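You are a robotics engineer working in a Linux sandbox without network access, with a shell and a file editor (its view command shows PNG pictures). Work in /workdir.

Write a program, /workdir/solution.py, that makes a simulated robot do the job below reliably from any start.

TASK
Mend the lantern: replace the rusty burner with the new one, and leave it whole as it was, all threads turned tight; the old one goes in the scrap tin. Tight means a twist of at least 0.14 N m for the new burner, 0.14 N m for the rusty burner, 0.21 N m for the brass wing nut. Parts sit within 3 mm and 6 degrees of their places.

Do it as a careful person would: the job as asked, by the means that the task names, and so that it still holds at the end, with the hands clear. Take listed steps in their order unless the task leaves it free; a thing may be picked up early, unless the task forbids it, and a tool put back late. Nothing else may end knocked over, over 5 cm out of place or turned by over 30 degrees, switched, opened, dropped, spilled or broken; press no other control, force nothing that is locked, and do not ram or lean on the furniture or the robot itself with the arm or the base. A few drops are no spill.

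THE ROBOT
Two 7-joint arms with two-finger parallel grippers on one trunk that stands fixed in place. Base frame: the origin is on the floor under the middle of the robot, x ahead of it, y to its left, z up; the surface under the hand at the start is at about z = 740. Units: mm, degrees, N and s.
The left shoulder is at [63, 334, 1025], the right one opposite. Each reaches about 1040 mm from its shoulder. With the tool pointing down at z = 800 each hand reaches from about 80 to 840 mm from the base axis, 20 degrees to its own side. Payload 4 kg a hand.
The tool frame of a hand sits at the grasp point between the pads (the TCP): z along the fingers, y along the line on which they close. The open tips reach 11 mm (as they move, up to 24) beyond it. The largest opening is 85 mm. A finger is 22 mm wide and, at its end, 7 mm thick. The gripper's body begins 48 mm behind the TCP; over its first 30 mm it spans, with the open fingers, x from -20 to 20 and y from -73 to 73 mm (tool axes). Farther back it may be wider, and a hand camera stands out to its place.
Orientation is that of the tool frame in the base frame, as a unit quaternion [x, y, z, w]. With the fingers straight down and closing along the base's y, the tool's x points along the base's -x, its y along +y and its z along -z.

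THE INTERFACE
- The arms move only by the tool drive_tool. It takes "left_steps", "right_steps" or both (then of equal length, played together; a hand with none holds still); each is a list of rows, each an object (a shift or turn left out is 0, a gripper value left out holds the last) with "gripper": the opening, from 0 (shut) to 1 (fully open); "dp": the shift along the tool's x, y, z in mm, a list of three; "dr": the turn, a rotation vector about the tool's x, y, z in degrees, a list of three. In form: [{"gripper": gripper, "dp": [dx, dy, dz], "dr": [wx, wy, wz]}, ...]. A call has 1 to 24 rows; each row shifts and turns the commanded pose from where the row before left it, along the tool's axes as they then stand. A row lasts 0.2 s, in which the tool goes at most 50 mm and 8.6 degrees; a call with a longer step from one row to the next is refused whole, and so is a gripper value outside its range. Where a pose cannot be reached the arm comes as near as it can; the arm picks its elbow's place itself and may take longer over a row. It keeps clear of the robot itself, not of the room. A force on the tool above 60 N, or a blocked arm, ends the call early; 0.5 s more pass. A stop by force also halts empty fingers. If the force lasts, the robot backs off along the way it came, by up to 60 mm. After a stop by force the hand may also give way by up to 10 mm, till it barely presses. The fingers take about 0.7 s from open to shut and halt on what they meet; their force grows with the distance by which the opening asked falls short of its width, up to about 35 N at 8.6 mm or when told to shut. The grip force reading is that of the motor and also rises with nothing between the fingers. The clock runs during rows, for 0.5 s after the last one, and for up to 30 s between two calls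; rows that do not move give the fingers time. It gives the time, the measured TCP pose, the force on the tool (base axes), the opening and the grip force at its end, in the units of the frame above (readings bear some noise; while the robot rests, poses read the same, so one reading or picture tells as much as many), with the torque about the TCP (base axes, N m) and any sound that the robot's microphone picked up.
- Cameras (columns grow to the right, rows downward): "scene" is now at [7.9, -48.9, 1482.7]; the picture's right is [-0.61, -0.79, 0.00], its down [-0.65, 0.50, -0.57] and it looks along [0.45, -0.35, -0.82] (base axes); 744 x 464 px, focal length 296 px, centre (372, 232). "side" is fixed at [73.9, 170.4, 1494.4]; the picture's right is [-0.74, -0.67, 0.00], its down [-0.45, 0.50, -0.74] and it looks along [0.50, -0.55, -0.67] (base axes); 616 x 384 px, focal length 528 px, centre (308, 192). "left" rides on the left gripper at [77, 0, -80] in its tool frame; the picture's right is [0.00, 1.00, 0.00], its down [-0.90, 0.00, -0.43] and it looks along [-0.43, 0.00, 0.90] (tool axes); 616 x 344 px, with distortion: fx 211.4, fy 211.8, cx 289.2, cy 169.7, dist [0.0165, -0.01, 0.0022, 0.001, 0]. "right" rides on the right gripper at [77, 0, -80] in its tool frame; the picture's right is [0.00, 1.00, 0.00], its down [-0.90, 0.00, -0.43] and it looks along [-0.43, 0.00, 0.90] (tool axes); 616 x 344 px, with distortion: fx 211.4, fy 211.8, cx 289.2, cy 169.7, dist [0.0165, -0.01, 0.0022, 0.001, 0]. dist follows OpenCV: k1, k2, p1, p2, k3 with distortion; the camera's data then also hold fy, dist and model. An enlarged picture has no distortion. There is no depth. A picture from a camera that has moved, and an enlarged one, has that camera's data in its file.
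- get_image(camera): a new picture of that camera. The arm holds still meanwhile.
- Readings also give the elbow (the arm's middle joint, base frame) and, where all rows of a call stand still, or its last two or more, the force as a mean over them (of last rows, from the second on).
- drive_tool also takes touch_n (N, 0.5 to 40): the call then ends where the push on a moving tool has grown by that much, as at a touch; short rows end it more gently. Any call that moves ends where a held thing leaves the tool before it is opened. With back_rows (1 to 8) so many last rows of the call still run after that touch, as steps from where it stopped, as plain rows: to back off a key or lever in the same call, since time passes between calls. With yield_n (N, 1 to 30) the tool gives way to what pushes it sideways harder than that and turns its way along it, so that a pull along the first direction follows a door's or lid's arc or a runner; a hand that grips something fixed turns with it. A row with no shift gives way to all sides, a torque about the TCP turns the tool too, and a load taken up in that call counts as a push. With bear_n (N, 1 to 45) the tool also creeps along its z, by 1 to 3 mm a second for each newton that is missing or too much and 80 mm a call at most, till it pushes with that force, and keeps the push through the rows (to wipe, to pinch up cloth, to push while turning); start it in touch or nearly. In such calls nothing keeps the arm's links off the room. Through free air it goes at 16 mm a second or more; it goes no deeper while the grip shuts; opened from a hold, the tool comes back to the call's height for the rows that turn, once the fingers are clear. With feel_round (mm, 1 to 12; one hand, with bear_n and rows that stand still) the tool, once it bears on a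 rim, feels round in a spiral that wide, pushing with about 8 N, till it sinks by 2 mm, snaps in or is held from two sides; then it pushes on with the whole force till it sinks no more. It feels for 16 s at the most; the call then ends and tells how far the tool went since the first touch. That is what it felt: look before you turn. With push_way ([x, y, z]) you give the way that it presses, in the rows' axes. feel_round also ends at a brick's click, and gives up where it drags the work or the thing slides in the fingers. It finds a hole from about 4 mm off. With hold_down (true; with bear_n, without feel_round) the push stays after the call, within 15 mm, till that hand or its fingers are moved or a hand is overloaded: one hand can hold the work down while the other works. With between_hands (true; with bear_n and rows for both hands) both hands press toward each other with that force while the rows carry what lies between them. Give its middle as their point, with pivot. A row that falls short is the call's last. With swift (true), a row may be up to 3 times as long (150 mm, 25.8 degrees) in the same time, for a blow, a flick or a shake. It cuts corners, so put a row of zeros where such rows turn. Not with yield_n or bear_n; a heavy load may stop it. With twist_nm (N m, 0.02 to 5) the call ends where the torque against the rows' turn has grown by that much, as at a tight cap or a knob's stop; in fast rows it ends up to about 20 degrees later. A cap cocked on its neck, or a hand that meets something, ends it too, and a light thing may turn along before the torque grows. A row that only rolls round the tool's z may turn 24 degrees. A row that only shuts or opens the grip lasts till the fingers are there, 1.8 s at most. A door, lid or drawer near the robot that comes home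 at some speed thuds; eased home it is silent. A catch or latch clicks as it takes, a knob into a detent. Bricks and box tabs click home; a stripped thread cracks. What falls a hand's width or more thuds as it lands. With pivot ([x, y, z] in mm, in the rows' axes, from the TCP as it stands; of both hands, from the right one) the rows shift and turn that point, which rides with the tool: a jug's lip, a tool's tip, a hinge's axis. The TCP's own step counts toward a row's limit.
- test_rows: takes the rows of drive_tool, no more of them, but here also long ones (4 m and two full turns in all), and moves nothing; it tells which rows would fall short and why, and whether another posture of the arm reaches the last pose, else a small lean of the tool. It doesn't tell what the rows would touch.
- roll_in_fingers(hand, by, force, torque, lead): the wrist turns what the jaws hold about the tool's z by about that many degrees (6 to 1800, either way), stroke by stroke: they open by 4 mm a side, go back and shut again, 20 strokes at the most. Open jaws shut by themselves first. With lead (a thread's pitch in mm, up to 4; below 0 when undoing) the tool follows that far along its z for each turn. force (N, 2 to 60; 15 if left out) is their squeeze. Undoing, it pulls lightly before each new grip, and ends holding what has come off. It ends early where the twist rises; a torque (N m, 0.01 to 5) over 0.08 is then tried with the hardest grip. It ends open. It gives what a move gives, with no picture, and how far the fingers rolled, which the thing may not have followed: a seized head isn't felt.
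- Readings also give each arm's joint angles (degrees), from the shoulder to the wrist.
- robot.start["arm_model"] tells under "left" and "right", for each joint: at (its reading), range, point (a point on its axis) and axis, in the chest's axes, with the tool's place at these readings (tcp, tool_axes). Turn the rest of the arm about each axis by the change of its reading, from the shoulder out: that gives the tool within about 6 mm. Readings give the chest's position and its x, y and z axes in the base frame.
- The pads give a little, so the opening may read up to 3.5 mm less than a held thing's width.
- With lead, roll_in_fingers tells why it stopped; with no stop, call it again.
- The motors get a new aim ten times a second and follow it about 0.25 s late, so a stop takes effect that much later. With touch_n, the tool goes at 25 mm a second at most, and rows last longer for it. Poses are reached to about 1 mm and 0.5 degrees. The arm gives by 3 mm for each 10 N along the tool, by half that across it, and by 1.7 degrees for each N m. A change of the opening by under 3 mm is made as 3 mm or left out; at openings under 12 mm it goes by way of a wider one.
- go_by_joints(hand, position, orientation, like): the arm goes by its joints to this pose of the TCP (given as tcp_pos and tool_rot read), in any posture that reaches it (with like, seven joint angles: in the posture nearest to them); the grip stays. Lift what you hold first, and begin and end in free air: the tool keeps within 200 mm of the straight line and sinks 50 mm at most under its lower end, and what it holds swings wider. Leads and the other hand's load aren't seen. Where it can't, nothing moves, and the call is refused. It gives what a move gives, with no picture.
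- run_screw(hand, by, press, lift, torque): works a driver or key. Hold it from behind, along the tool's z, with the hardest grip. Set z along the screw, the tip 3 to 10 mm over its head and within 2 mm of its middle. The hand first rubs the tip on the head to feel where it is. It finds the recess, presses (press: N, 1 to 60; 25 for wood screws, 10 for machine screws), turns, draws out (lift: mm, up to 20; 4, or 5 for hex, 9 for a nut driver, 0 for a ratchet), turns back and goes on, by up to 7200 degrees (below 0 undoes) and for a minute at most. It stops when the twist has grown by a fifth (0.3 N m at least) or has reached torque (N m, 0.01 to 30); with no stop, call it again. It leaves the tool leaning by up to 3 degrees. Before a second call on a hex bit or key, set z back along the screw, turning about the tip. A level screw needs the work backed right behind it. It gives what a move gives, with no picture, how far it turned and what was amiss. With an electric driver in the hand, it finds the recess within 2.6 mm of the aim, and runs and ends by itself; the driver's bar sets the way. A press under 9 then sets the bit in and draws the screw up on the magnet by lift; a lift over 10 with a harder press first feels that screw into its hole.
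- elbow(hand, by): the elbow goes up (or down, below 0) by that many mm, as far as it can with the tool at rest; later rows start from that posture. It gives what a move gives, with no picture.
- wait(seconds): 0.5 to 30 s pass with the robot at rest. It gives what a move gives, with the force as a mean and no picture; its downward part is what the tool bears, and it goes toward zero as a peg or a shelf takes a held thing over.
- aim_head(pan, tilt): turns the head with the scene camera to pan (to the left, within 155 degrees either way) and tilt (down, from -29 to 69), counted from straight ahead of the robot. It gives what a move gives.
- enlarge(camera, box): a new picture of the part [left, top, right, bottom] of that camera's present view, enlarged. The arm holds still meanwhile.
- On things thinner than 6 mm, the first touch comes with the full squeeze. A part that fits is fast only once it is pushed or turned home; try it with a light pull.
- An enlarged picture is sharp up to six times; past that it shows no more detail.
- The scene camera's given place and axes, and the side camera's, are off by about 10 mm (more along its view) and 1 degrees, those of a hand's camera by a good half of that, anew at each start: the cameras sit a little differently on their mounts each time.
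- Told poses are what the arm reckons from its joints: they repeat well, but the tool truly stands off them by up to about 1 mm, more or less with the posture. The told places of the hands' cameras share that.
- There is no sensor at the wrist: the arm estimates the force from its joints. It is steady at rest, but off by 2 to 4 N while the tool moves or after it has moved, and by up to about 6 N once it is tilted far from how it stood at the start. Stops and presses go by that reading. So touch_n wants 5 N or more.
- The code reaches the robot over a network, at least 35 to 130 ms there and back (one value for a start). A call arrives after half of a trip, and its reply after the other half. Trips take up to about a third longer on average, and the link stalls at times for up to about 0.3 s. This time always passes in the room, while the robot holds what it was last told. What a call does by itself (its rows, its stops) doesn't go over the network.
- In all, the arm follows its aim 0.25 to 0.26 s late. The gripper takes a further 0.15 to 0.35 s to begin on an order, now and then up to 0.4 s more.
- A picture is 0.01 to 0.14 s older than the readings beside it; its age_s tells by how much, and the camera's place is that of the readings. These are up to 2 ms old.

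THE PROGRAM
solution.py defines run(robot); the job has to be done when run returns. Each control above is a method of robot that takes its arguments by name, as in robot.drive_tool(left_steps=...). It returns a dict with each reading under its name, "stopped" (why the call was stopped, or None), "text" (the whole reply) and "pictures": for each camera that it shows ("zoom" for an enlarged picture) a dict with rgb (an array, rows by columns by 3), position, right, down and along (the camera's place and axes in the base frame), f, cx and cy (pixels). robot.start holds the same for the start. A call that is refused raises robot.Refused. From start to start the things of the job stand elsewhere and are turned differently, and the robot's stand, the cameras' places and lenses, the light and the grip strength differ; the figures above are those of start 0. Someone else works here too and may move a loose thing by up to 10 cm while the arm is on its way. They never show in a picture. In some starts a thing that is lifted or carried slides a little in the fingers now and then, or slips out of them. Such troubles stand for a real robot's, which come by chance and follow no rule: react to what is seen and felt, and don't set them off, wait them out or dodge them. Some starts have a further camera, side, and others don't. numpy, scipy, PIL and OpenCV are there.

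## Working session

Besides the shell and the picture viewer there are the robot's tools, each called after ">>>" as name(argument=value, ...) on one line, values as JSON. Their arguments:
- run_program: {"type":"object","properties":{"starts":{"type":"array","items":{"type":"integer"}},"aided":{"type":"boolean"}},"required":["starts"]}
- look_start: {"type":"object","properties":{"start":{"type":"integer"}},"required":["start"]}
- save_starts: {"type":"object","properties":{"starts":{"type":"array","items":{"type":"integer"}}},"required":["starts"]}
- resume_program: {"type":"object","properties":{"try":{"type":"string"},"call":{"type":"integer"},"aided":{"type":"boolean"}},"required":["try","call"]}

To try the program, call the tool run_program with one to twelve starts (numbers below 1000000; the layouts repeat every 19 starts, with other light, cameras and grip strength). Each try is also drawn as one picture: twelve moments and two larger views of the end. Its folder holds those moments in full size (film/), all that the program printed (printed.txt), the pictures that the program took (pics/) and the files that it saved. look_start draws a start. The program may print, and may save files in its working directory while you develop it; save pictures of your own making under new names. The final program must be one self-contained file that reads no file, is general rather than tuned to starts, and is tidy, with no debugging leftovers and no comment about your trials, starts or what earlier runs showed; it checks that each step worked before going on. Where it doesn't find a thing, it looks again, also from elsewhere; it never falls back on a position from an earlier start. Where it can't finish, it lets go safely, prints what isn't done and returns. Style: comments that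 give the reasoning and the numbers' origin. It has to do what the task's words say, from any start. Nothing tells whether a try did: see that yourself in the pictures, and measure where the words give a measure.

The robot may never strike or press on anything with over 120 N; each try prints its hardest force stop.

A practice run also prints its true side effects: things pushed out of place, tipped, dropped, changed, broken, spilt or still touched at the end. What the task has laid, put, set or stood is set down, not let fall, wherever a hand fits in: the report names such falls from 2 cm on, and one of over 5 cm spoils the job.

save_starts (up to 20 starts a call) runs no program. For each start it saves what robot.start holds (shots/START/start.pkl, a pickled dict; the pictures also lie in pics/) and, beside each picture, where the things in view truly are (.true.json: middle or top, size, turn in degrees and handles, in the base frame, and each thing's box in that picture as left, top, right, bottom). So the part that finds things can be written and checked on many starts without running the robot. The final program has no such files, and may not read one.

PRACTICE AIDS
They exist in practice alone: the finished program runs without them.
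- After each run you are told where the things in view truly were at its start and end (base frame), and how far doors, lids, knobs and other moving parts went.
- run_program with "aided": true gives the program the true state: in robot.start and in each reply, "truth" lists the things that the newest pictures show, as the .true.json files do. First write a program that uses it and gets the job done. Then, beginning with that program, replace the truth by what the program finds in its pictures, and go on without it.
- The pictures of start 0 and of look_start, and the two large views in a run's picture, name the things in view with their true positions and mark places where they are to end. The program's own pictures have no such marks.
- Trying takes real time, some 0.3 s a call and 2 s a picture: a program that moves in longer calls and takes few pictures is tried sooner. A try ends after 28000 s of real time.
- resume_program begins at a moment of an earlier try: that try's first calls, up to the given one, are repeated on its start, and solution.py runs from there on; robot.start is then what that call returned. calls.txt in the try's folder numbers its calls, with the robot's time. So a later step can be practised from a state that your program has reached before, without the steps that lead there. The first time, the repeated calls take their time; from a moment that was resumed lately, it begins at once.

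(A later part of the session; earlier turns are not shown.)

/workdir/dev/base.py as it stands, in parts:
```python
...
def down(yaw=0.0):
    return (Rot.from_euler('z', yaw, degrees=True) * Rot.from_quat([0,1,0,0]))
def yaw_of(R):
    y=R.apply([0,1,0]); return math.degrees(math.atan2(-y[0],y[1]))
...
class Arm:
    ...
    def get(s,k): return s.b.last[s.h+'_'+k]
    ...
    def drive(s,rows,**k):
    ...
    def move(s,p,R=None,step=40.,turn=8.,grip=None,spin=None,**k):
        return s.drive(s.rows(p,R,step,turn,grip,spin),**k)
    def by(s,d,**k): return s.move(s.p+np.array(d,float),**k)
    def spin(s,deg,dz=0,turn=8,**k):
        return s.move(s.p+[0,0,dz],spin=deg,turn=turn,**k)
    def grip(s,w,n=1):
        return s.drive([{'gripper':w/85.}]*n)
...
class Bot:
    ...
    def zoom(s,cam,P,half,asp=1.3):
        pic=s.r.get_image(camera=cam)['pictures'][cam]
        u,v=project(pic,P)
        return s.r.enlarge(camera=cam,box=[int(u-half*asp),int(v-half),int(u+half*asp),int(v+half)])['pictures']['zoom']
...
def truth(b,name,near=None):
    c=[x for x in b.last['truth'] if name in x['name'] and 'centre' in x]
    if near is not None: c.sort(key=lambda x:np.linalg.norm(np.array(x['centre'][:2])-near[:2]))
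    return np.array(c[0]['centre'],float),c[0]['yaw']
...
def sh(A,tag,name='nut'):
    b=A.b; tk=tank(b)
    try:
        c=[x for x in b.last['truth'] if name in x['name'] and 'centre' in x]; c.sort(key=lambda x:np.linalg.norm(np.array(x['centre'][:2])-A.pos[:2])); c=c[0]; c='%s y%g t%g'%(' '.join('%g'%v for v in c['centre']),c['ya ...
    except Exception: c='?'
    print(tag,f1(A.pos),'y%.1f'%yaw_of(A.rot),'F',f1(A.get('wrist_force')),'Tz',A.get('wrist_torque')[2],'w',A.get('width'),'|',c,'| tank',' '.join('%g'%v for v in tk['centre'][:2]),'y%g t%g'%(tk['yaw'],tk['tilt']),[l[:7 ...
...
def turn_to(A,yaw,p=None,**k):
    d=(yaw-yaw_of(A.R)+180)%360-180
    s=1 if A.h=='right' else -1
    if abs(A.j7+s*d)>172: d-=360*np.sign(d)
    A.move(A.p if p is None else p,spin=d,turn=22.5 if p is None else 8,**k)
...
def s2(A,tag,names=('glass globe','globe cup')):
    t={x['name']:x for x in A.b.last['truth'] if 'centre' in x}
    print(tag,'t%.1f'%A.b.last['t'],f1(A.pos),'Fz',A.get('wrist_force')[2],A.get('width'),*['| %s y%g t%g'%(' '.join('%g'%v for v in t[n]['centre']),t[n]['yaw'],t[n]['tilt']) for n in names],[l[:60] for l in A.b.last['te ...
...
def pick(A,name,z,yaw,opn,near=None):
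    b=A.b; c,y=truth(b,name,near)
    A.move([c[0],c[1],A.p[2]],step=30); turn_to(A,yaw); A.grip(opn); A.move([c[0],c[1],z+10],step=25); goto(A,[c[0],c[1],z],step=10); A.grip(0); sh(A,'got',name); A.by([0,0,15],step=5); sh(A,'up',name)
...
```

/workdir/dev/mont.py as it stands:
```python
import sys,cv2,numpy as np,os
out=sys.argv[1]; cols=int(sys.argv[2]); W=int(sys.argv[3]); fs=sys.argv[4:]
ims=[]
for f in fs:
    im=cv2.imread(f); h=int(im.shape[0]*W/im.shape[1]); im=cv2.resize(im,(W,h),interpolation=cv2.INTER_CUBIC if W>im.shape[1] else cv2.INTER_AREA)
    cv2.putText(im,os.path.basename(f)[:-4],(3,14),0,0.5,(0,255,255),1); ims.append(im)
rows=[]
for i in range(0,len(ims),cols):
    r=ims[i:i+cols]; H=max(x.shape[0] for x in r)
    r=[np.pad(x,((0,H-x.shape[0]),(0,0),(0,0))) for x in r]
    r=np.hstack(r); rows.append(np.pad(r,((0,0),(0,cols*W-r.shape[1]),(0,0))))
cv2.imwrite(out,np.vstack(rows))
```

>>> resume_program(try="runs/023_start0", call=551, aided=true)

```text
start 0: the program ran to its end; ended at 884 s after 44 calls; force stops 0; side effects: lantern tank is still touched; lantern hood is still touched; picture: runs/024_start0/film.png
truly, at the start (base frame, mm): lantern tank middle [519.0, -271.0, 820.0], turned -95.0 degrees; globe cup middle [519.0, -271.0, 805.0], turned -95.0 degrees; glass globe middle [519.0, -271.0, 842.0], turned -95.0 degrees; lantern hood middle [519.0, -271.0, 913.0], turned -95.0 degrees; new burner middle [530.0, -48.0, 759.0], turned -162.0 degrees; brass wing nut middle [524.0, -211.0, 896.0], turned -95.0 degrees; brass wing nut middle [514.0, -331.0, 896.0], turned -95.0 degrees; rusty burner middle [519.0, -271.0, 802.0], turned -95.0 degrees; scrap tin top [575.0, -450.0, 744.0], turned -90.0 degrees
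truly, at the end (base frame, mm): lantern tank middle [536.0, -289.0, 820.0], turned -91.0 degrees; globe cup middle [536.0, -288.0, 805.0], turned -90.0 degrees; glass globe middle [536.0, -289.0, 842.0], turned -87.0 degrees; lantern hood middle [536.0, -289.0, 937.0], turned -89.0 degrees; new burner middle [536.0, -289.0, 802.0], turned 22.0 degrees; brass wing nut middle [400.0, -500.0, 750.0], turned -117.0 degrees; brass wing nut middle [400.0, -560.0, 750.0], turned -116.0 degrees; rusty burner middle [574.0, -450.0, 763.0], turned 19.0 degrees; scrap tin top [575.0, -450.0, 744.0], turned -90.0 degrees; scrap tin middle [575.0, -450.0, 757.0], turned -90.0 degrees; lantern leaflet middle [835.0, -544.0, 873.0], turned -96.0 degrees
got [373.9 -384.0 789.4] y95.3 F [-1.9 2.3 1.7] Tz 0.0 w 36.7 | 374 -384 777 y-85 t0 | tank 536 -289 y-91 t0 
up [373.5 -383.4 804.4] y95.3 F [0.5 0.9 -2.4] Tz -0.1 w 36.7 | 373 -384 792 y-85 t0 | tank 536 -289 y-91 t0 
over t837.3 [535.7 -288.3 973.4] Fz -1.9 36.7 | 536 -288 961 y-91 t0 | 536 -289 842 y-87 t0 | 536 -289 820 y-91 t0 
set [-0. -0.] 0 t842.3 [536.0 -289.3 925.4] Fz 0.8 36.7 | 536 -290 913 y-91 t0 | 536 -289 842 y-87 t0 | 536 -289 820 y-91 t0 ['stopped in row 15 (right hand): the force on the tool change']
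set [-0. -1.] 0 t848.0 [535.7 -289.6 925.3] Fz 0.1 36.7 | 535 -290 913 y-92 t1 | 536 -289 842 y-87 t0 | 536 -289 820 y-91 t0 ['stopped in row 15 (right hand): the force on the tool change']
set [-0. -2.] 0 t852.4 [535.7 -292.1 940.4] Fz -0.1 36.7 | 535 -292 928 y-92 t0 | 536 -289 842 y-87 t0 | 536 -289 820 y-91 t0 ['stopped in row 8 (right hand): the force on the tool changed']
set [-0.1 -3. ] 0 t856.2 [534.7 -291.9 940.4] Fz -1.0 36.7 | 534 -292 928 y-92 t0 | 536 -289 842 y-87 t0 | 536 -289 820 y-91 t0 ['stopped in row 7 (right hand): the force on the tool changed']
set [ 1. -0.] 0 t861.5 [536.9 -289.8 925.3] Fz -0.4 36.7 | 537 -290 913 y-91 t1 | 536 -289 842 y-87 t0 | 536 -289 820 y-91 t0 ['stopped in row 15 (right hand): the force on the tool change']
set [ 2. -0.] 0 t865.8 [537.7 -289.9 940.2] Fz -1.8 36.7 | 537 -290 928 y-91 t0 | 536 -289 842 y-87 t0 | 536 -289 820 y-91 t0 ['stopped in row 8 (right hand): the force on the tool changed']
set [ 3.  -0.1] 0 t869.6 [538.7 -288.6 940.4] Fz -1.0 36.7 | 538 -289 928 y-91 t0 | 536 -289 842 y-87 t0 | 536 -289 820 y-91 t0 ['stopped in row 7 (right hand): the force on the tool changed']
set [-0. -0.] 1 t874.9 [536.1 -289.3 925.3] Fz -0.4 36.7 | 536 -289 913 y-91 t0 | 536 -289 842 y-87 t0 | 536 -289 820 y-91 t0 ['stopped in row 15 (right hand): the force on the tool change']
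set [-0. -0.] 2 t879.3 [534.7 -289.2 938.5] Fz 0.8 36.7 | 534 -289 926 y-90 t2 | 536 -289 842 y-87 t0 | 536 -289 820 y-91 t0 ['stopped in row 8 (right hand): the force on the tool changed']
set [-0. -0.] 3 t883.1 [536.8 -288.8 940.4] Fz 0.4 36.7 | 536 -289 928 y-89 t0 | 536 -289 842 y-87 t0 | 536 -289 820 y-91 t0 ['stopped in row 8 (right hand): the force on the tool changed']
```

```bash
cd /workdir && cat runs/024_start0/printed.txt | cut -c1-160 | head -50;  tail -1 runs/024_start0/calls.txt;  python dev/mont.py /tmp/m.png 2 800 $(ls runs/024_start0/pics/*.png | tail -4)
```

```text
got [373.9 -384.0 789.4] y95.3 F [-1.9 2.3 1.7] Tz 0.0 w 36.7 | 374 -384 777 y-85 t0 | tank 536 -289 y-91 t0 
up [373.5 -383.4 804.4] y95.3 F [0.5 0.9 -2.4] Tz -0.1 w 36.7 | 373 -384 792 y-85 t0 | tank 536 -289 y-91 t0 
over t837.3 [535.7 -288.3 973.4] Fz -1.9 36.7 | 536 -288 961 y-91 t0 | 536 -289 842 y-87 t0 | 536 -289 820 y-91 t0 
set [-0. -0.] 0 t842.3 [536.0 -289.3 925.4] Fz 0.8 36.7 | 536 -290 913 y-91 t0 | 536 -289 842 y-87 t0 | 536 -289 820 y-91 t0 ['stopped in row 15 (right hand): t
set [-0. -1.] 0 t848.0 [535.7 -289.6 925.3] Fz 0.1 36.7 | 535 -290 913 y-92 t1 | 536 -289 842 y-87 t0 | 536 -289 820 y-91 t0 ['stopped in row 15 (right hand): t
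set [-0. -2.] 0 t852.4 [535.7 -292.1 940.4] Fz -0.1 36.7 | 535 -292 928 y-92 t0 | 536 -289 842 y-87 t0 | 536 -289 820 y-91 t0 ['stopped in row 8 (right hand): t
set [-0.1 -3. ] 0 t856.2 [534.7 -291.9 940.4] Fz -1.0 36.7 | 534 -292 928 y-92 t0 | 536 -289 842 y-87 t0 | 536 -289 820 y-91 t0 ['stopped in row 7 (right hand):
set [ 1. -0.] 0 t861.5 [536.9 -289.8 925.3] Fz -0.4 36.7 | 537 -290 913 y-91 t1 | 536 -289 842 y-87 t0 | 536 -289 820 y-91 t0 ['stopped in row 15 (right hand): 
set [ 2. -0.] 0 t865.8 [537.7 -289.9 940.2] Fz -1.8 36.7 | 537 -290 928 y-91 t0 | 536 -289 842 y-87 t0 | 536 -289 820 y-91 t0 ['stopped in row 8 (right hand): t
set [ 3.  -0.1] 0 t869.6 [538.7 -288.6 940.4] Fz -1.0 36.7 | 538 -289 928 y-91 t0 | 536 -289 842 y-87 t0 | 536 -289 820 y-91 t0 ['stopped in row 7 (right hand):
set [-0. -0.] 1 t874.9 [536.1 -289.3 925.3] Fz -0.4 36.7 | 536 -289 913 y-91 t0 | 536 -289 842 y-87 t0 | 536 -289 820 y-91 t0 ['stopped in row 15 (right hand): 
set [-0. -0.] 2 t879.3 [534.7 -289.2 938.5] Fz 0.8 36.7 | 534 -289 926 y-90 t2 | 536 -289 842 y-87 t0 | 536 -289 820 y-91 t0 ['stopped in row 8 (right hand): th
set [-0. -0.] 3 t883.1 [536.8 -288.8 940.4] Fz 0.4 36.7 | 536 -289 928 y-89 t0 | 536 -289 842 y-87 t0 | 536 -289 820 y-91 t0 ['stopped in row 8 (right hand): th
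595 884.4 s enlarge
```

View /tmp/m.png

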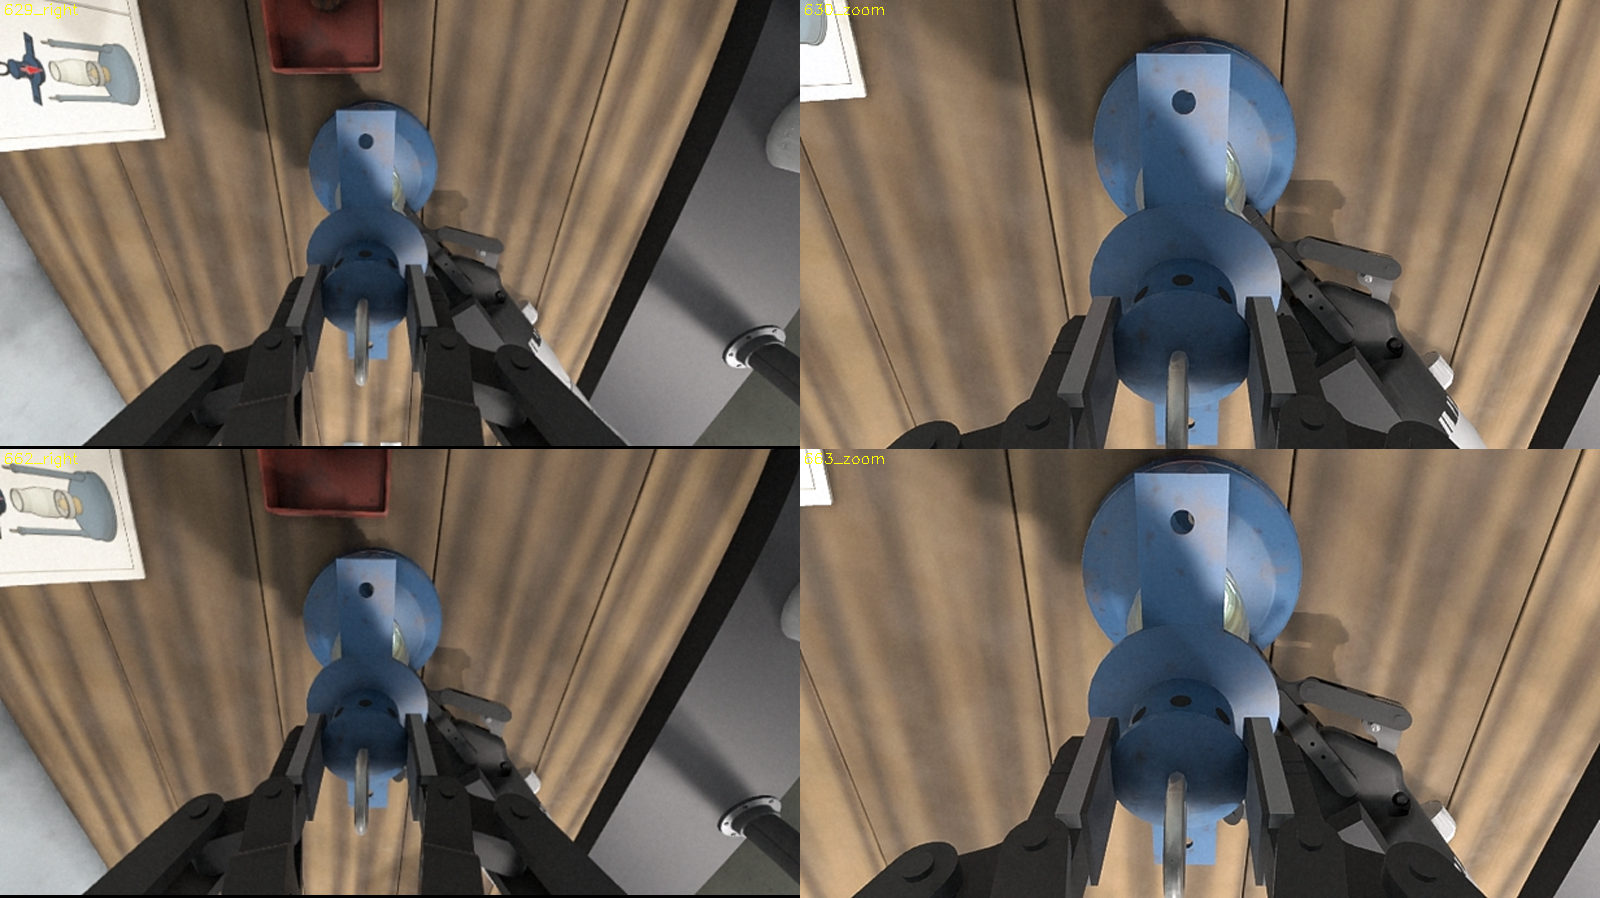

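```bash
cd /workdir && cat dev/base.py > solution.py; cat >> solution.py <<'E'
def s3(A,tag): s2(A,tag,('lantern hood','glass globe','lantern tank'))
def run(robot):
    b=Bot(robot); A=b.R; L=b.L
    A.R=down(yaw_of(A.rot))
    c,y=truth(b,'tank')
    A.move([536,-289,950],down(y+180+0.3),step=8);  A.by([0,0,-32],step=2,touch_n=6); s3(A,'set'); A.grip(55); A.by([0,0,70]); s3(A,'left')
    n,ny=truth(b,'nut',np.array([400,-500]))
    A.move([400,-500,995]); pick(A,'nut',766.5,ny%180,30,np.array([400,-500])); b.zoom('right',A.pos-[0,0,16],45)
    u=np.array([np.cos(np.radians(y)),np.sin(np.radians(y))]); v=np.array([-u[1],u[0]]); P=c[:2]-60*u
    A.by([0,0,215],step=20); A.move([P[0],P[1],A.p[2]],step=20); turn_to(A,y+180); A.move([P[0],P[1],935],step=20); sh(A,'over'); b.zoom('right',A.pos-[0,0,20],45)
    off=truth(b,'nut',A.pos)[0]-A.pos; print(P,off)
    for d in (4*u,3*u,2*u,1*u,3*v,2*v,1*v,0*u):
        A.move([P[0]-off[0]+d[0],P[1]-off[1]+d[1],932],step=8)
        A.by([0,0,-22],step=2,touch_n=6); sh(A,'set %s'%(d.round(1)))
        if np.any(d):
            A.move([A.p[0],A.p[1],932],step=3,touch_n=6); sh(A,'up')
    b.zoom('right',A.pos-[0,0,20],45)
E
```

```text
(no output)
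```

>>> resume_program(try="runs/024_start0", call=595, aided=true)

```text
start 0: the program ran to its end; ended at 968 s after 48 calls; force stops 0; side effects: lantern tank is still touched; picture: runs/025_start0/film.png
truly, at the start (base frame, mm): lantern tank middle [519.0, -271.0, 820.0], turned -95.0 degrees; globe cup middle [519.0, -271.0, 805.0], turned -95.0 degrees; glass globe middle [519.0, -271.0, 842.0], turned -95.0 degrees; lantern hood middle [519.0, -271.0, 913.0], turned -95.0 degrees; new burner middle [530.0, -48.0, 759.0], turned -162.0 degrees; brass wing nut middle [524.0, -211.0, 896.0], turned -95.0 degrees; brass wing nut middle [514.0, -331.0, 896.0], turned -95.0 degrees; rusty burner middle [519.0, -271.0, 802.0], turned -95.0 degrees; scrap tin top [575.0, -450.0, 744.0], turned -90.0 degrees
truly, at the end (base frame, mm): lantern tank middle [536.0, -289.0, 820.0], turned -91.0 degrees; globe cup middle [536.0, -288.0, 805.0], turned -90.0 degrees; glass globe middle [536.0, -289.0, 842.0], turned -87.0 degrees; lantern hood middle [537.0, -290.0, 913.0], turned -91.0 degrees; new burner middle [536.0, -289.0, 802.0], turned 22.0 degrees; brass wing nut middle [418.0, -521.0, 747.0], turned -148.0 degrees; brass wing nut middle [400.0, -560.0, 750.0], turned -116.0 degrees; rusty burner middle [574.0, -450.0, 763.0], turned 19.0 degrees; scrap tin top [575.0, -450.0, 744.0], turned -90.0 degrees; scrap tin middle [575.0, -450.0, 757.0], turned -90.0 degrees; fork bracket middle [585.0, 292.0, 802.0], turned -90.0 degrees; fork bracket middle [510.0, 292.0, 802.0], turned -90.0 degrees; red spinner bar middle [730.0, 420.0, 748.0], turned -90.0 degrees; lantern leaflet middle [835.0, -544.0, 873.0], turned -96.0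 degrees
set t886.9 [535.9 -288.9 942.8] Fz -0.6 36.4 | 535 -289 931 y-91 t6 | 536 -289 842 y-87 t0 | 536 -289 820 y-91 t0 ['stopped in row 6 (right hand): the force on the tool changed']
left t889.2 [536.1 -288.8 1013.4] Fz -1.8 55.1 | 537 -290 913 y-91 t0 | 536 -289 842 y-87 t0 | 536 -289 820 y-91 t0 
got [399.5 -500.4 765.6] y62.9 F [0.4 1.7 -0.3] Tz -0.01 w 0.0 | 418 -521 747 y-148 t90 | tank 536 -289 y-91 t0 
up [399.2 -500.5 780.4] y62.9 F [-0.3 1.9 -1.1] Tz -0.04 w 0.0 | 418 -521 747 y-148 t90 | tank 536 -289 y-91 t0 
over [537.5 -228.8 934.1] y88.8 F [0.3 1.9 -1.0] Tz -0.03 w 0.0 | 418 -521 747 y-148 t90 | tank 536 -289 y-91 t0 
[ 537.04714439 -229.00913829] [-119.5 -292.2 -187.1]
set [-0.1 -4. ] [653.1 50.8 909.2] y88.9 F [-0.6 0.7 0.7] Tz -0.09 w 0.0 | 418 -521 747 y-148 t90 | tank 536 -289 y-91 t0 
up [652.8 51.0 930.7] y88.9 F [-1.0 1.6 0.2] Tz -0.13 w 0.0 | 418 -521 747 y-148 t90 | tank 536 -289 y-91 t0 
set [-0.1 -3. ] [653.2 51.1 909.0] y88.9 F [-1.1 1.8 2.3] Tz 0.01 w 0.0 | 418 -521 747 y-148 t90 | tank 536 -289 y-91 t0 
up [652.2 52.0 930.7] y88.9 F [0.1 0.7 -0.3] Tz 0.02 w 0.0 | 418 -521 747 y-148 t90 | tank 536 -289 y-91 t0 
set [-0. -2.] [652.7 52.4 908.9] y88.9 F [0.6 1.1 -0.7] Tz -0.06 w 0.0 | 418 -521 747 y-148 t90 | tank 536 -289 y-91 t0 
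up [652.4 52.6 930.2] y88.9 F [0.2 2.1 -1.6] Tz -0.07 w 0.0 | 418 -521 747 y-148 t90 | tank 536 -289 y-91 t0 
set [-0. -1.] [652.7 54.4 909.1] y88.9 F [0.2 0.3 1.0] Tz -0.05 w 0.0 | 418 -521 747 y-148 t90 | tank 536 -289 y-91 t0 
up [652.0 53.6 930.1] y88.9 F [-1.2 1.1 -1.8] Tz -0.08 w 0.0 | 418 -521 747 y-148 t90 | tank 536 -289 y-91 t0 
set [ 3.  -0.1] [655.8 54.7 908.9] y88.9 F [-0.2 0.5 0.1] Tz 0.0 w 0.0 | 418 -521 747 y-148 t90 | tank 536 -289 y-91 t0 
up [653.7 53.6 929.5] y88.9 F [0.4 0.5 -0.4] Tz 0.12 w 0.0 | 418 -521 747 y-148 t90 | tank 536 -289 y-91 t0 
set [ 2. -0.] [654.6 54.3 908.5] y88.9 F [0.6 1.5 0.5] Tz 0.03 w 0.0 | 418 -521 747 y-148 t90 | tank 536 -289 y-91 t0 
up [653.6 53.5 929.9] y88.9 F [0.4 0.9 -2.3] Tz -0.1 w 0.0 | 418 -521 747 y-148 t90 | tank 536 -289 y-91 t0 
set [ 1. -0.] [653.7 54.2 908.0] y88.9 F [-0.9 3.3 0.4] Tz 0.01 w 0.0 | 418 -521 747 y-148 t90 | tank 536 -289 y-91 t0 
up [652.9 53.7 930.6] y88.9 F [0.9 1.6 -0.5] Tz -0.03 w 0.0 | 418 -521 747 y-148 t90 | tank 536 -289 y-91 t0 
set [-0. -0.] [652.4 54.7 908.4] y88.9 F [0.2 1.6 1.1] Tz -0.04 w 0.0 | 418 -521 747 y-148 t90 | tank 536 -289 y-91 t0
```

```bash
cd /workdir && cat runs/025_start0/printed.txt | cut -c1-160 | head -6;  tail -1 runs/025_start0/calls.txt;  python dev/mont.py /tmp/m.png 3 616 $(ls runs/025_start0/pics/*zoom.png | tail -3)
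```

```text
set t886.9 [535.9 -288.9 942.8] Fz -0.6 36.4 | 535 -289 931 y-91 t6 | 536 -289 842 y-87 t0 | 536 -289 820 y-91 t0 ['stopped in row 6 (right hand): the force on 
left t889.2 [536.1 -288.8 1013.4] Fz -1.8 55.1 | 537 -290 913 y-91 t0 | 536 -289 842 y-87 t0 | 536 -289 820 y-91 t0 
got [399.5 -500.4 765.6] y62.9 F [0.4 1.7 -0.3] Tz -0.01 w 0.0 | 418 -521 747 y-148 t90 | tank 536 -289 y-91 t0 
up [399.2 -500.5 780.4] y62.9 F [-0.3 1.9 -1.1] Tz -0.04 w 0.0 | 418 -521 747 y-148 t90 | tank 536 -289 y-91 t0 
over [537.5 -228.8 934.1] y88.8 F [0.3 1.9 -1.0] Tz -0.03 w 0.0 | 418 -521 747 y-148 t90 | tank 536 -289 y-91 t0 
[ 537.04714439 -229.00913829] [-119.5 -292.2 -187.1]
643 967.9 s enlarge
```

View /tmp/m.png

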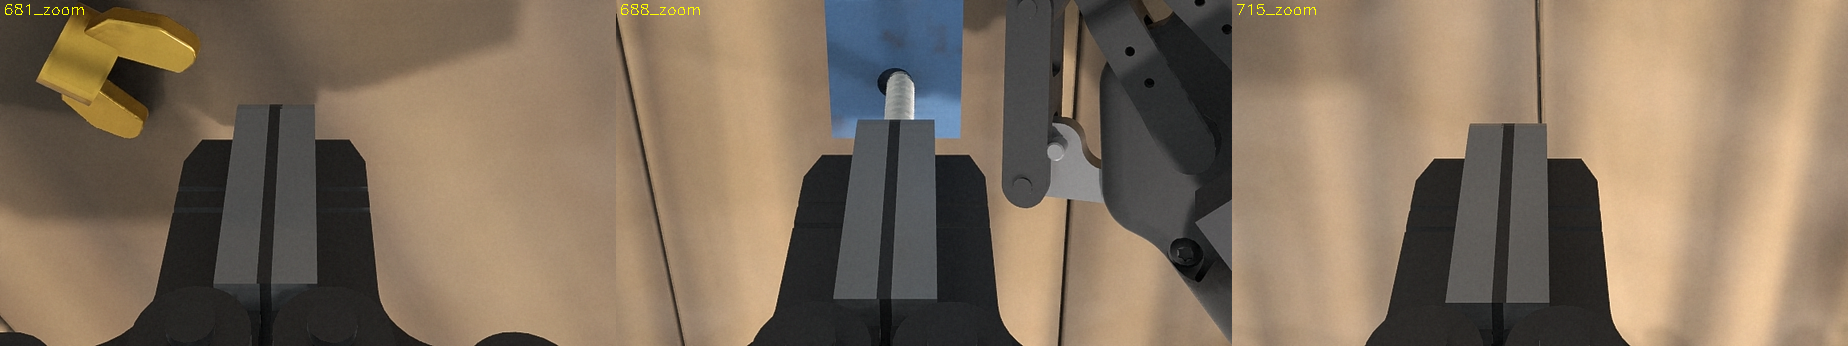

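```bash
cd /workdir && sed -n 596,610p runs/025_start0/calls.txt; cat dev/base.py > solution.py; cat >> solution.py <<'E'
def run(robot):
    b=Bot(robot); A=b.R; L=b.L
    A.R=down(yaw_of(A.rot))
    A.move([400,-500,995]); sh(A,'a')
    A.move([400,-500,995],step=30); sh(A,'a'); turn_to(A,63); sh(A,'a'); A.grip(30); sh(A,'a')
    for z in (900,850,820,800,790,780,775,770,766.5):
        A.move([400,-500,z],step=25); sh(A,'z')
    b.zoom('right',A.pos-[0,0,16],45)
    A.grip(0); sh(A,'got')
    b.zoom('right',A.pos-[0,0,16],45)
E
```

```text
596 885.2 s drive_tool
597 886.9 s drive_tool
598 888.1 s drive_tool
599 889.2 s drive_tool
600 892.0 s drive_tool
601 893.5 s drive_tool
602 894.5 s drive_tool
603 895.7 s drive_tool
604 898.1 s drive_tool
605 899.0 s drive_tool
606 900.0 s drive_tool
607 901.0 s drive_tool
608 902.2 s drive_tool
609 903.4 s drive_tool
610 903.5 s get_image
```

>>> resume_program(try="runs/025_start0", call=599, aided=true)

```text
start 0: the program ran to its end; ended at 905 s after 18 calls; force stops 0; side effects: lantern tank is still touched; picture: runs/026_start0/film.png
truly, at the start (base frame, mm): lantern tank middle [519.0, -271.0, 820.0], turned -95.0 degrees; globe cup middle [519.0, -271.0, 805.0], turned -95.0 degrees; glass globe middle [519.0, -271.0, 842.0], turned -95.0 degrees; lantern hood middle [519.0, -271.0, 913.0], turned -95.0 degrees; new burner middle [530.0, -48.0, 759.0], turned -162.0 degrees; brass wing nut middle [524.0, -211.0, 896.0], turned -95.0 degrees; brass wing nut middle [514.0, -331.0, 896.0], turned -95.0 degrees; rusty burner middle [519.0, -271.0, 802.0], turned -95.0 degrees; scrap tin top [575.0, -450.0, 744.0], turned -90.0 degrees
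truly, at the end (base frame, mm): lantern tank middle [536.0, -289.0, 820.0], turned -91.0 degrees; globe cup middle [536.0, -288.0, 805.0], turned -90.0 degrees; glass globe middle [536.0, -289.0, 842.0], turned -87.0 degrees; lantern hood middle [537.0, -290.0, 913.0], turned -91.0 degrees; new burner middle [536.0, -289.0, 802.0], turned 22.0 degrees; brass wing nut middle [442.0, -531.0, 750.0], turned -124.0 degrees; brass wing nut middle [400.0, -560.0, 750.0], turned -116.0 degrees; rusty burner middle [574.0, -450.0, 763.0], turned 19.0 degrees; scrap tin top [575.0, -450.0, 744.0], turned -90.0 degrees; scrap tin middle [575.0, -450.0, 757.0], turned -90.0 degrees; lantern leaflet middle [835.0, -544.0, 873.0], turned -96.0 degrees
a [400.3 -499.3 993.9] y89.5 F [0.3 2.2 -1.3] Tz 0.0 w 55.1 | 400 -500 750 y-117 t0 | tank 536 -289 y-91 t0 
a [399.3 -499.5 994.3] y89.5 F [-1.1 1.9 -1.6] Tz -0.19 w 55.1 | 400 -500 750 y-117 t0 | tank 536 -289 y-91 t0 
a [399.9 -499.6 994.5] y62.7 F [-1.0 0.0 0.2] Tz 0.04 w 55.1 | 400 -500 750 y-117 t0 | tank 536 -289 y-91 t0 
a [400.0 -499.3 994.1] y62.8 F [-0.3 1.0 0.2] Tz -0.07 w 29.9 | 400 -500 750 y-117 t0 | tank 536 -289 y-91 t0 
z [399.8 -499.2 899.7] y62.8 F [-0.7 1.8 1.2] Tz -0.19 w 29.9 | 400 -500 750 y-117 t0 | tank 536 -289 y-91 t0 
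z [400.4 -499.6 849.3] y62.8 F [0.8 1.9 1.5] Tz -0.03 w 29.9 | 400 -500 750 y-117 t0 | tank 536 -289 y-91 t0 
z [399.8 -499.5 819.5] y62.8 F [0.4 1.9 1.1] Tz 0.0 w 29.9 | 416 -512 750 y-119 t0 | tank 536 -289 y-91 t0 
z [399.8 -499.3 799.1] y62.7 F [0.5 0.7 2.3] Tz 0.0 w 29.9 | 442 -531 750 y-124 t0 | tank 536 -289 y-91 t0 
z [399.5 -499.3 789.6] y62.8 F [0.0 1.1 0.9] Tz 0.05 w 29.9 | 442 -531 750 y-124 t0 | tank 536 -289 y-91 t0 
z [399.7 -499.3 779.0] y62.8 F [-0.1 2.2 0.4] Tz 0.02 w 29.9 | 442 -531 750 y-124 t0 | tank 536 -289 y-91 t0 
z [399.1 -499.4 774.3] y62.8 F [0.4 0.6 1.0] Tz -0.07 w 29.9 | 442 -531 750 y-124 t0 | tank 536 -289 y-91 t0 
z [399.4 -499.3 769.5] y62.8 F [0.7 0.8 2.5] Tz -0.05 w 29.9 | 442 -531 750 y-124 t0 | tank 536 -289 y-91 t0 
z [399.4 -499.6 765.8] y62.8 F [-0.6 0.9 1.0] Tz 0.08 w 29.9 | 442 -531 750 y-124 t0 | tank 536 -289 y-91 t0 
got [399.9 -500.0 766.2] y62.8 F [-0.7 1.8 0.2] Tz 0.11 w 0.0 | 442 -531 750 y-124 t0 | tank 536 -289 y-91 t0
```

```bash
cd /workdir && tail -1 runs/026_start0/calls.txt; cat dev/base.py > solution.py; cat >> solution.py <<'E'
def run(robot):
    b=Bot(robot); A=b.R; L=b.L
    A.R=down(yaw_of(A.rot))
    c,y=truth(b,'tank'); A.by([0,0,50])
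    n,ny=truth(b,'nut',np.array([440,-530]))
    pick(A,'nut',766.,ny%180,30,np.array([440,-530])); b.zoom('right',A.pos-[0,0,16],45)
    u=np.array([np.cos(np.radians(y)),np.sin(np.radians(y))]); v=np.array([-u[1],u[0]]); P=c[:2]-60*u
    A.by([0,0,215],step=20); A.move([P[0],P[1],A.p[2]],step=20); turn_to(A,y+180); A.move([P[0],P[1],935],step=20); sh(A,'over'); b.zoom('right',A.pos-[0,0,20],45)
    off=truth(b,'nut',A.pos)[0]-A.pos; print(P,off)
    if np.linalg.norm(off)>30: return
    for d in (4*u,3*u,2*u,1*u,3*v,2*v,1*v,0*u):
        A.move([P[0]-off[0]+d[0],P[1]-off[1]+d[1],932],step=8)
        A.by([0,0,-22],step=2,touch_n=6); sh(A,'set %s'%(d.round(1)))
        if np.any(d):
            A.move([A.p[0],A.p[1],932],step=3,touch_n=6); sh(A,'up')
    b.zoom('right',A.pos-[0,0,20],45)
E
```

```text
617 905.4 s enlarge
```

>>> resume_program(try="runs/026_start0", call=617, aided=true)

```text
start 0: the program ran to its end; ended at 955 s after 43 calls; force stops 0; side effects: lantern tank is still touched; lantern nut0 is still touched; picture: runs/027_start0/film.png
truly, at the start (base frame, mm): lantern tank middle [519.0, -271.0, 820.0], turned -95.0 degrees; globe cup middle [519.0, -271.0, 805.0], turned -95.0 degrees; glass globe middle [519.0, -271.0, 842.0], turned -95.0 degrees; lantern hood middle [519.0, -271.0, 913.0], turned -95.0 degrees; new burner middle [530.0, -48.0, 759.0], turned -162.0 degrees; brass wing nut middle [524.0, -211.0, 896.0], turned -95.0 degrees; brass wing nut middle [514.0, -331.0, 896.0], turned -95.0 degrees; rusty burner middle [519.0, -271.0, 802.0], turned -95.0 degrees; scrap tin top [575.0, -450.0, 744.0], turned -90.0 degrees
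truly, at the end (base frame, mm): lantern tank middle [536.0, -290.0, 820.0], turned -92.0 degrees; globe cup middle [536.0, -290.0, 805.0], turned -91.0 degrees; glass globe middle [536.0, -290.0, 842.0], turned -88.0 degrees; lantern hood middle [537.0, -291.0, 913.0], turned -92.0 degrees; new burner middle [536.0, -290.0, 802.0], turned 21.0 degrees; brass wing nut middle [539.0, -230.0, 901.0], turned -91.0 degrees; brass wing nut middle [400.0, -560.0, 750.0], turned -116.0 degrees; rusty burner middle [574.0, -450.0, 763.0], turned 19.0 degrees; scrap tin top [575.0, -450.0, 744.0], turned -90.0 degrees; scrap tin middle [575.0, -450.0, 757.0], turned -90.0 degrees; lantern leaflet middle [835.0, -544.0, 873.0], turned -96.0 degrees
 [536.4 -228.1 935.5] y89.1 F [0.5 2.0 0.2] Tz -0.09 w 13.9 | 536 -228 919 y-91 t0 | tank 536 -289 y-91 t0 
[ 537.04714439 -229.00913829] [ -0.4   0.1 -16.5]
set [-0.1 -4. ] [537.0 -232.6 925.5] y89.0 F [-0.1 0.4 1.3] Tz -0.07 w 13.9 | 537 -233 909 y-91 t0 | tank 536 -289 y-91 t0 ['stopped in row 6 (right hand): the force on the tool changed by as muc']
up [536.1 -232.3 932.3] y89.0 F [0.9 0.5 -1.9] Tz 0.02 w 13.9 | 536 -233 916 y-91 t0 | tank 536 -289 y-91 t0 
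set [-0.1 -3. ] [536.5 -231.8 925.3] y89.0 F [0.1 0.6 -0.5] Tz 0.01 w 13.9 | 536 -232 909 y-91 t0 | tank 536 -289 y-91 t0 ['stopped in row 5 (right hand): the force on the tool changed by as muc']
up [537.8 -231.5 932.1] y89.0 F [0.5 0.7 -1.4] Tz 0.0 w 13.9 | 538 -232 916 y-91 t0 | tank 536 -289 y-91 t0 
set [-0. -2.] [538.0 -230.9 925.3] y89.0 F [0.0 1.9 0.0] Tz 0.02 w 13.9 | 538 -231 909 y-91 t0 | tank 536 -289 y-91 t0 ['stopped in row 5 (right hand): the force on the tool changed by as muc']
up [538.1 -231.0 932.2] y89.0 F [0.3 1.6 -1.6] Tz 0.02 w 13.9 | 538 -232 916 y-91 t0 | tank 536 -289 y-91 t0 
set [-0. -1.] [537.7 -230.0 925.3] y89.1 F [-0.4 0.6 0.5] Tz -0.01 w 13.9 | 537 -230 909 y-91 t0 | tank 536 -289 y-91 t0 ['stopped in row 6 (right hand): the force on the tool changed by as muc']
up [537.2 -230.5 932.4] y89.0 F [0.0 0.8 -1.6] Tz -0.13 w 13.9 | 537 -231 916 y-91 t0 | tank 536 -289 y-91 t0 
set [ 3.  -0.1] [539.5 -229.1 925.2] y89.0 F [0.1 0.7 0.2] Tz -0.06 w 13.9 | 539 -230 909 y-91 t0 | tank 536 -289 y-91 t0 ['stopped in row 5 (right hand): the force on the tool changed by as muc']
up [540.0 -229.5 932.1] y89.0 F [-0.3 1.8 -1.4] Tz -0.05 w 13.9 | 540 -230 916 y-91 t0 | tank 536 -289 y-91 t0 
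set [ 2. -0.] [539.5 -229.0 925.5] y89.0 F [-0.9 1.0 0.2] Tz 0.03 w 13.9 | 539 -230 909 y-91 t0 | tank 536 -289 y-91 t0 ['stopped in row 5 (right hand): the force on the tool changed by as muc']
up [540.0 -229.6 931.9] y89.0 F [0.8 1.1 -0.9] Tz -0.08 w 13.9 | 540 -230 916 y-91 t0 | tank 536 -289 y-91 t0 
set [ 1. -0.] [538.4 -229.1 925.1] y89.1 F [0.6 -0.1 0.3] Tz -0.12 w 13.9 | 538 -230 909 y-91 t0 | tank 536 -289 y-91 t0 ['stopped in row 5 (right hand): the force on the tool changed by as muc']
up [538.9 -229.8 932.5] y89.0 F [-0.3 0.9 -1.4] Tz -0.04 w 13.9 | 539 -230 916 y-91 t0 | tank 536 -289 y-91 t0 
set [-0. -0.] [538.8 -230.0 917.1] y89.0 F [0.8 2.3 0.0] Tz 0.11 w 13.9 | 539 -230 901 y-91 t0 | tank 536 -290 y-92 t0 ['stopped in row 9 (right hand): the force on the tool changed by as muc']
```

```bash
cd /workdir && cat runs/027_start0/printed.txt | cut -c1-160 | head -6;  tail -1 runs/027_start0/calls.txt;  python dev/mont.py /tmp/m.png 3 616 $(ls runs/027_start0/pics/*zoom.png | tail -3)
```

```text
got [441.6 -530.6 766.5] y56.3 F [-0.8 1.0 -0.5] Tz 0.06 w 13.9 | 441 -531 750 y-124 t0 | tank 536 -289 y-91 t0 
up [441.1 -530.6 781.1] y56.5 F [-1.1 1.4 -1.9] Tz -0.12 w 13.9 | 441 -531 765 y-123 t0 | tank 536 -289 y-91 t0 
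over [536.4 -228.1 935.5] y89.1 F [0.5 2.0 0.2] Tz -0.09 w 13.9 | 536 -228 919 y-91 t0 | tank 536 -289 y-91 t0 
[ 537.04714439 -229.00913829] [ -0.4   0.1 -16.5]
set [-0.1 -4. ] [537.0 -232.6 925.5] y89.0 F [-0.1 0.4 1.3] Tz -0.07 w 13.9 | 537 -233 909 y-91 t0 | tank 536 -289 y-91 t0 ['stopped in row 6 (right hand): the 
up [536.1 -232.3 932.3] y89.0 F [0.9 0.5 -1.9] Tz 0.02 w 13.9 | 536 -233 916 y-91 t0 | tank 536 -289 y-91 t0 
660 954.6 s enlarge
```

View /tmp/m.png

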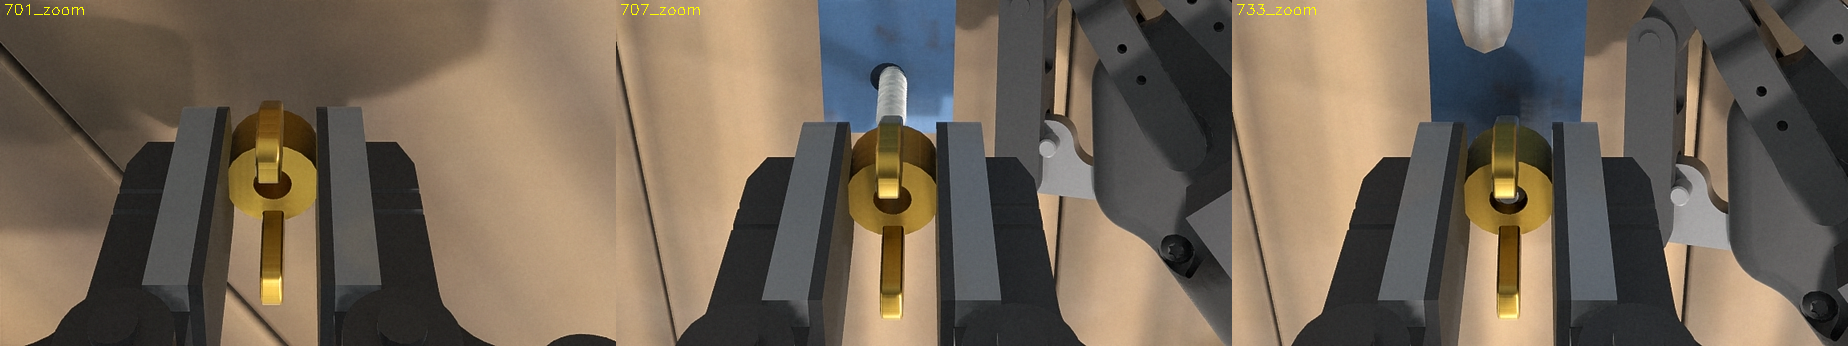

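```bash
cd /workdir && cat dev/base.py > solution.py; cat >> solution.py <<'E'
def run(robot):
    b=Bot(robot); A=b.R; L=b.L
    A.R=down(yaw_of(A.rot))
    z=917.5
    back=[{'gripper':23/85},{'dp':[0,0,-20]},{}]+[{'dr':[0,0,-22.5]}]*8+[{},{'dp':[0,0,10]},{'dp':[0,0,10]},{}]
    for k in range(16):
        A.drive(back+[{'gripper':0}]); sh(A,'grip')
        o=A.spin(-180,dz=0,turn=22.5 if k<10 else 10,twist_nm=0.6 if k<10 else 0.45); sh(A,'turn'); 
        if o['stopped']: break
        A.p=A.p; A.drive([{'dp':[0,0,0.4]}])
    for k in range(8):
        A.spin(-5); sh(A,'more'); print(L.get('wrist_force'),L.get('wrist_torque'))
    A.grip(23); sh(A,'open'); A.by([0,0,30]); sh(A,'up')
E
```

```text
(no output)
```

>>> resume_program(try="runs/027_start0", call=660, aided=true)

```text
start 0: the program ran to its end; ended at 1084 s after 48 calls; force stops 0; side effects: lantern tank is still touched; picture: runs/028_start0/film.png
truly, at the start (base frame, mm): lantern tank middle [519.0, -271.0, 820.0], turned -95.0 degrees; globe cup middle [519.0, -271.0, 805.0], turned -95.0 degrees; glass globe middle [519.0, -271.0, 842.0], turned -95.0 degrees; lantern hood middle [519.0, -271.0, 913.0], turned -95.0 degrees; new burner middle [530.0, -48.0, 759.0], turned -162.0 degrees; brass wing nut middle [524.0, -211.0, 896.0], turned -95.0 degrees; brass wing nut middle [514.0, -331.0, 896.0], turned -95.0 degrees; rusty burner middle [519.0, -271.0, 802.0], turned -95.0 degrees; scrap tin top [575.0, -450.0, 744.0], turned -90.0 degrees
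truly, at the end (base frame, mm): lantern tank middle [523.0, -296.0, 820.0], turned -106.0 degrees; globe cup middle [524.0, -295.0, 805.0], turned -104.0 degrees; glass globe middle [524.0, -296.0, 842.0], turned -101.0 degrees; lantern hood middle [524.0, -296.0, 913.0], turned -106.0 degrees; new burner middle [523.0, -296.0, 802.0], turned 8.0 degrees; brass wing nut middle [540.0, -238.0, 896.0], turned -174.0 degrees; brass wing nut middle [400.0, -560.0, 750.0], turned -116.0 degrees; rusty burner middle [574.0, -450.0, 763.0], turned 19.0 degrees; scrap tin top [575.0, -450.0, 744.0], turned -90.0 degrees; scrap tin middle [575.0, -450.0, 757.0], turned -90.0 degrees; lantern leaflet middle [835.0, -544.0, 873.0], turned -96.0 degrees
1.9 0.6] Tz 0.02 w 13.9 | 539 -230 897 y92 t0 | tank 536 -290 y-92 t0 
grip [538.7 -229.0 913.8] y-90.9 F [1.5 0.7 1.5] Tz 0.02 w 13.9 | 539 -230 897 y92 t0 | tank 536 -290 y-92 t0 
turn [538.9 -231.0 913.6] y89.4 F [1.2 -0.7 0.3] Tz -0.17 w 13.9 | 539 -230 897 y-86 t0 | tank 536 -290 y-92 t0 
grip [538.6 -229.2 912.8] y-90.8 F [1.9 1.7 0.2] Tz 0.0 w 13.9 | 539 -230 897 y-86 t0 | tank 536 -290 y-92 t0 
turn [538.8 -230.1 912.6] y89.2 F [3.0 0.0 0.0] Tz 0.06 w 13.9 | 539 -230 896 y96 t0 | tank 536 -290 y-92 t0 
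grip [538.4 -229.6 913.1] y-90.8 F [3.1 1.9 -0.2] Tz 0.02 w 13.9 | 539 -230 896 y96 t0 | tank 536 -290 y-92 t0 
turn [538.6 -229.2 912.7] y89.1 F [2.1 1.8 0.2] Tz -0.01 w 13.3 | 539 -230 896 y-70 t0 | tank 536 -290 y-92 t0 
grip [538.7 -229.2 912.4] y-91.0 F [2.0 0.2 1.6] Tz 0.04 w 13.3 | 539 -230 896 y-70 t0 | tank 536 -290 y-92 t0 
turn [538.7 -229.6 912.4] y-160.9 F [-0.2 1.4 -0.9] Tz -0.09 w 12.9 | 539 -230 896 y-139 t0 | tank 536 -290 y-92 t0 ['stopped in row 8 (right hand): the torque grew by the amount asked; th']
more [538.8 -229.6 912.4] y-164.7 F [2.4 -0.7 -0.2] Tz 0.41 w 13.3 | 539 -230 896 y-140 t0 | tank 536 -290 y-92 t0 
[-3.8, 2.1, 24.6] [0.06, -0.28, 0.07]
more [538.8 -229.7 912.4] y-169.6 F [2.4 -0.1 1.8] Tz 0.46 w 13.6 | 539 -231 896 y-144 t0 | tank 536 -290 y-92 t0 
[-3.8, 2.1, 24.5] [0.06, -0.31, 0.05]
more [538.9 -230.2 912.3] y-174.7 F [1.7 -1.5 0.6] Tz 0.55 w 13.6 | 539 -231 896 y-149 t0 | tank 536 -291 y-93 t0 
[-3.7, 2.1, 24.8] [0.06, -0.3, 0.04]
more [538.9 -231.2 912.1] y-179.9 F [1.0 -2.4 1.0] Tz 0.29 w 13.6 | 539 -232 896 y-154 t0 | tank 534 -292 y-95 t0 
[-4.1, 2.5, 24.4] [0.09, -0.31, -0.05]
more [539.4 -233.1 912.1] y175.0 F [0.3 -2.7 1.1] Tz 0.44 w 13.6 | 539 -234 896 y-159 t0 | tank 531 -293 y-98 t0 
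[-4.4, 1.9, 24.2] [0.1, -0.33, -0.05]
more [539.6 -234.5 912.1] y169.8 F [-1.0 -5.3 0.0] Tz 0.58 w 13.6 | 540 -235 896 y-164 t0 | tank 528 -294 y-101 t0 
[-6.2, 3.9, 25.3] [0.13, -0.28, -0.03]
more [539.1 -235.2 912.1] y165.2 F [1.0 -6.1 -0.8] Tz 0.46 w 13.6 | 539 -236 896 y-169 t0 | tank 525 -295 y-104 t0 
[-8.4, 6.7, 26.3] [0.15, -0.27, -0.12]
more [539.1 -235.5 912.1] y160.3 F [1.0 -7.1 0.4] Tz 0.81 w 13.9 | 539 -236 896 y-174 t1 | tank 523 -295 y-106 t1 
[-8.9, 7.4, 27.0] [0.14, -0.25, -0.13]
open [539.2 -236.6 912.4] y160.7 F [0.2 1.2 0.7] Tz 0.01 w 23.1 | 540 -238 896 y-174 t0 | tank 523 -295 y-106 t0 
up [538.4 -229.3 942.5] y159.1 F [1.1 1.8 -1.7] Tz -0.17 w 23.1 | 540 -238 896 y-174 t0 | tank 523 -296 y-106 t0
```

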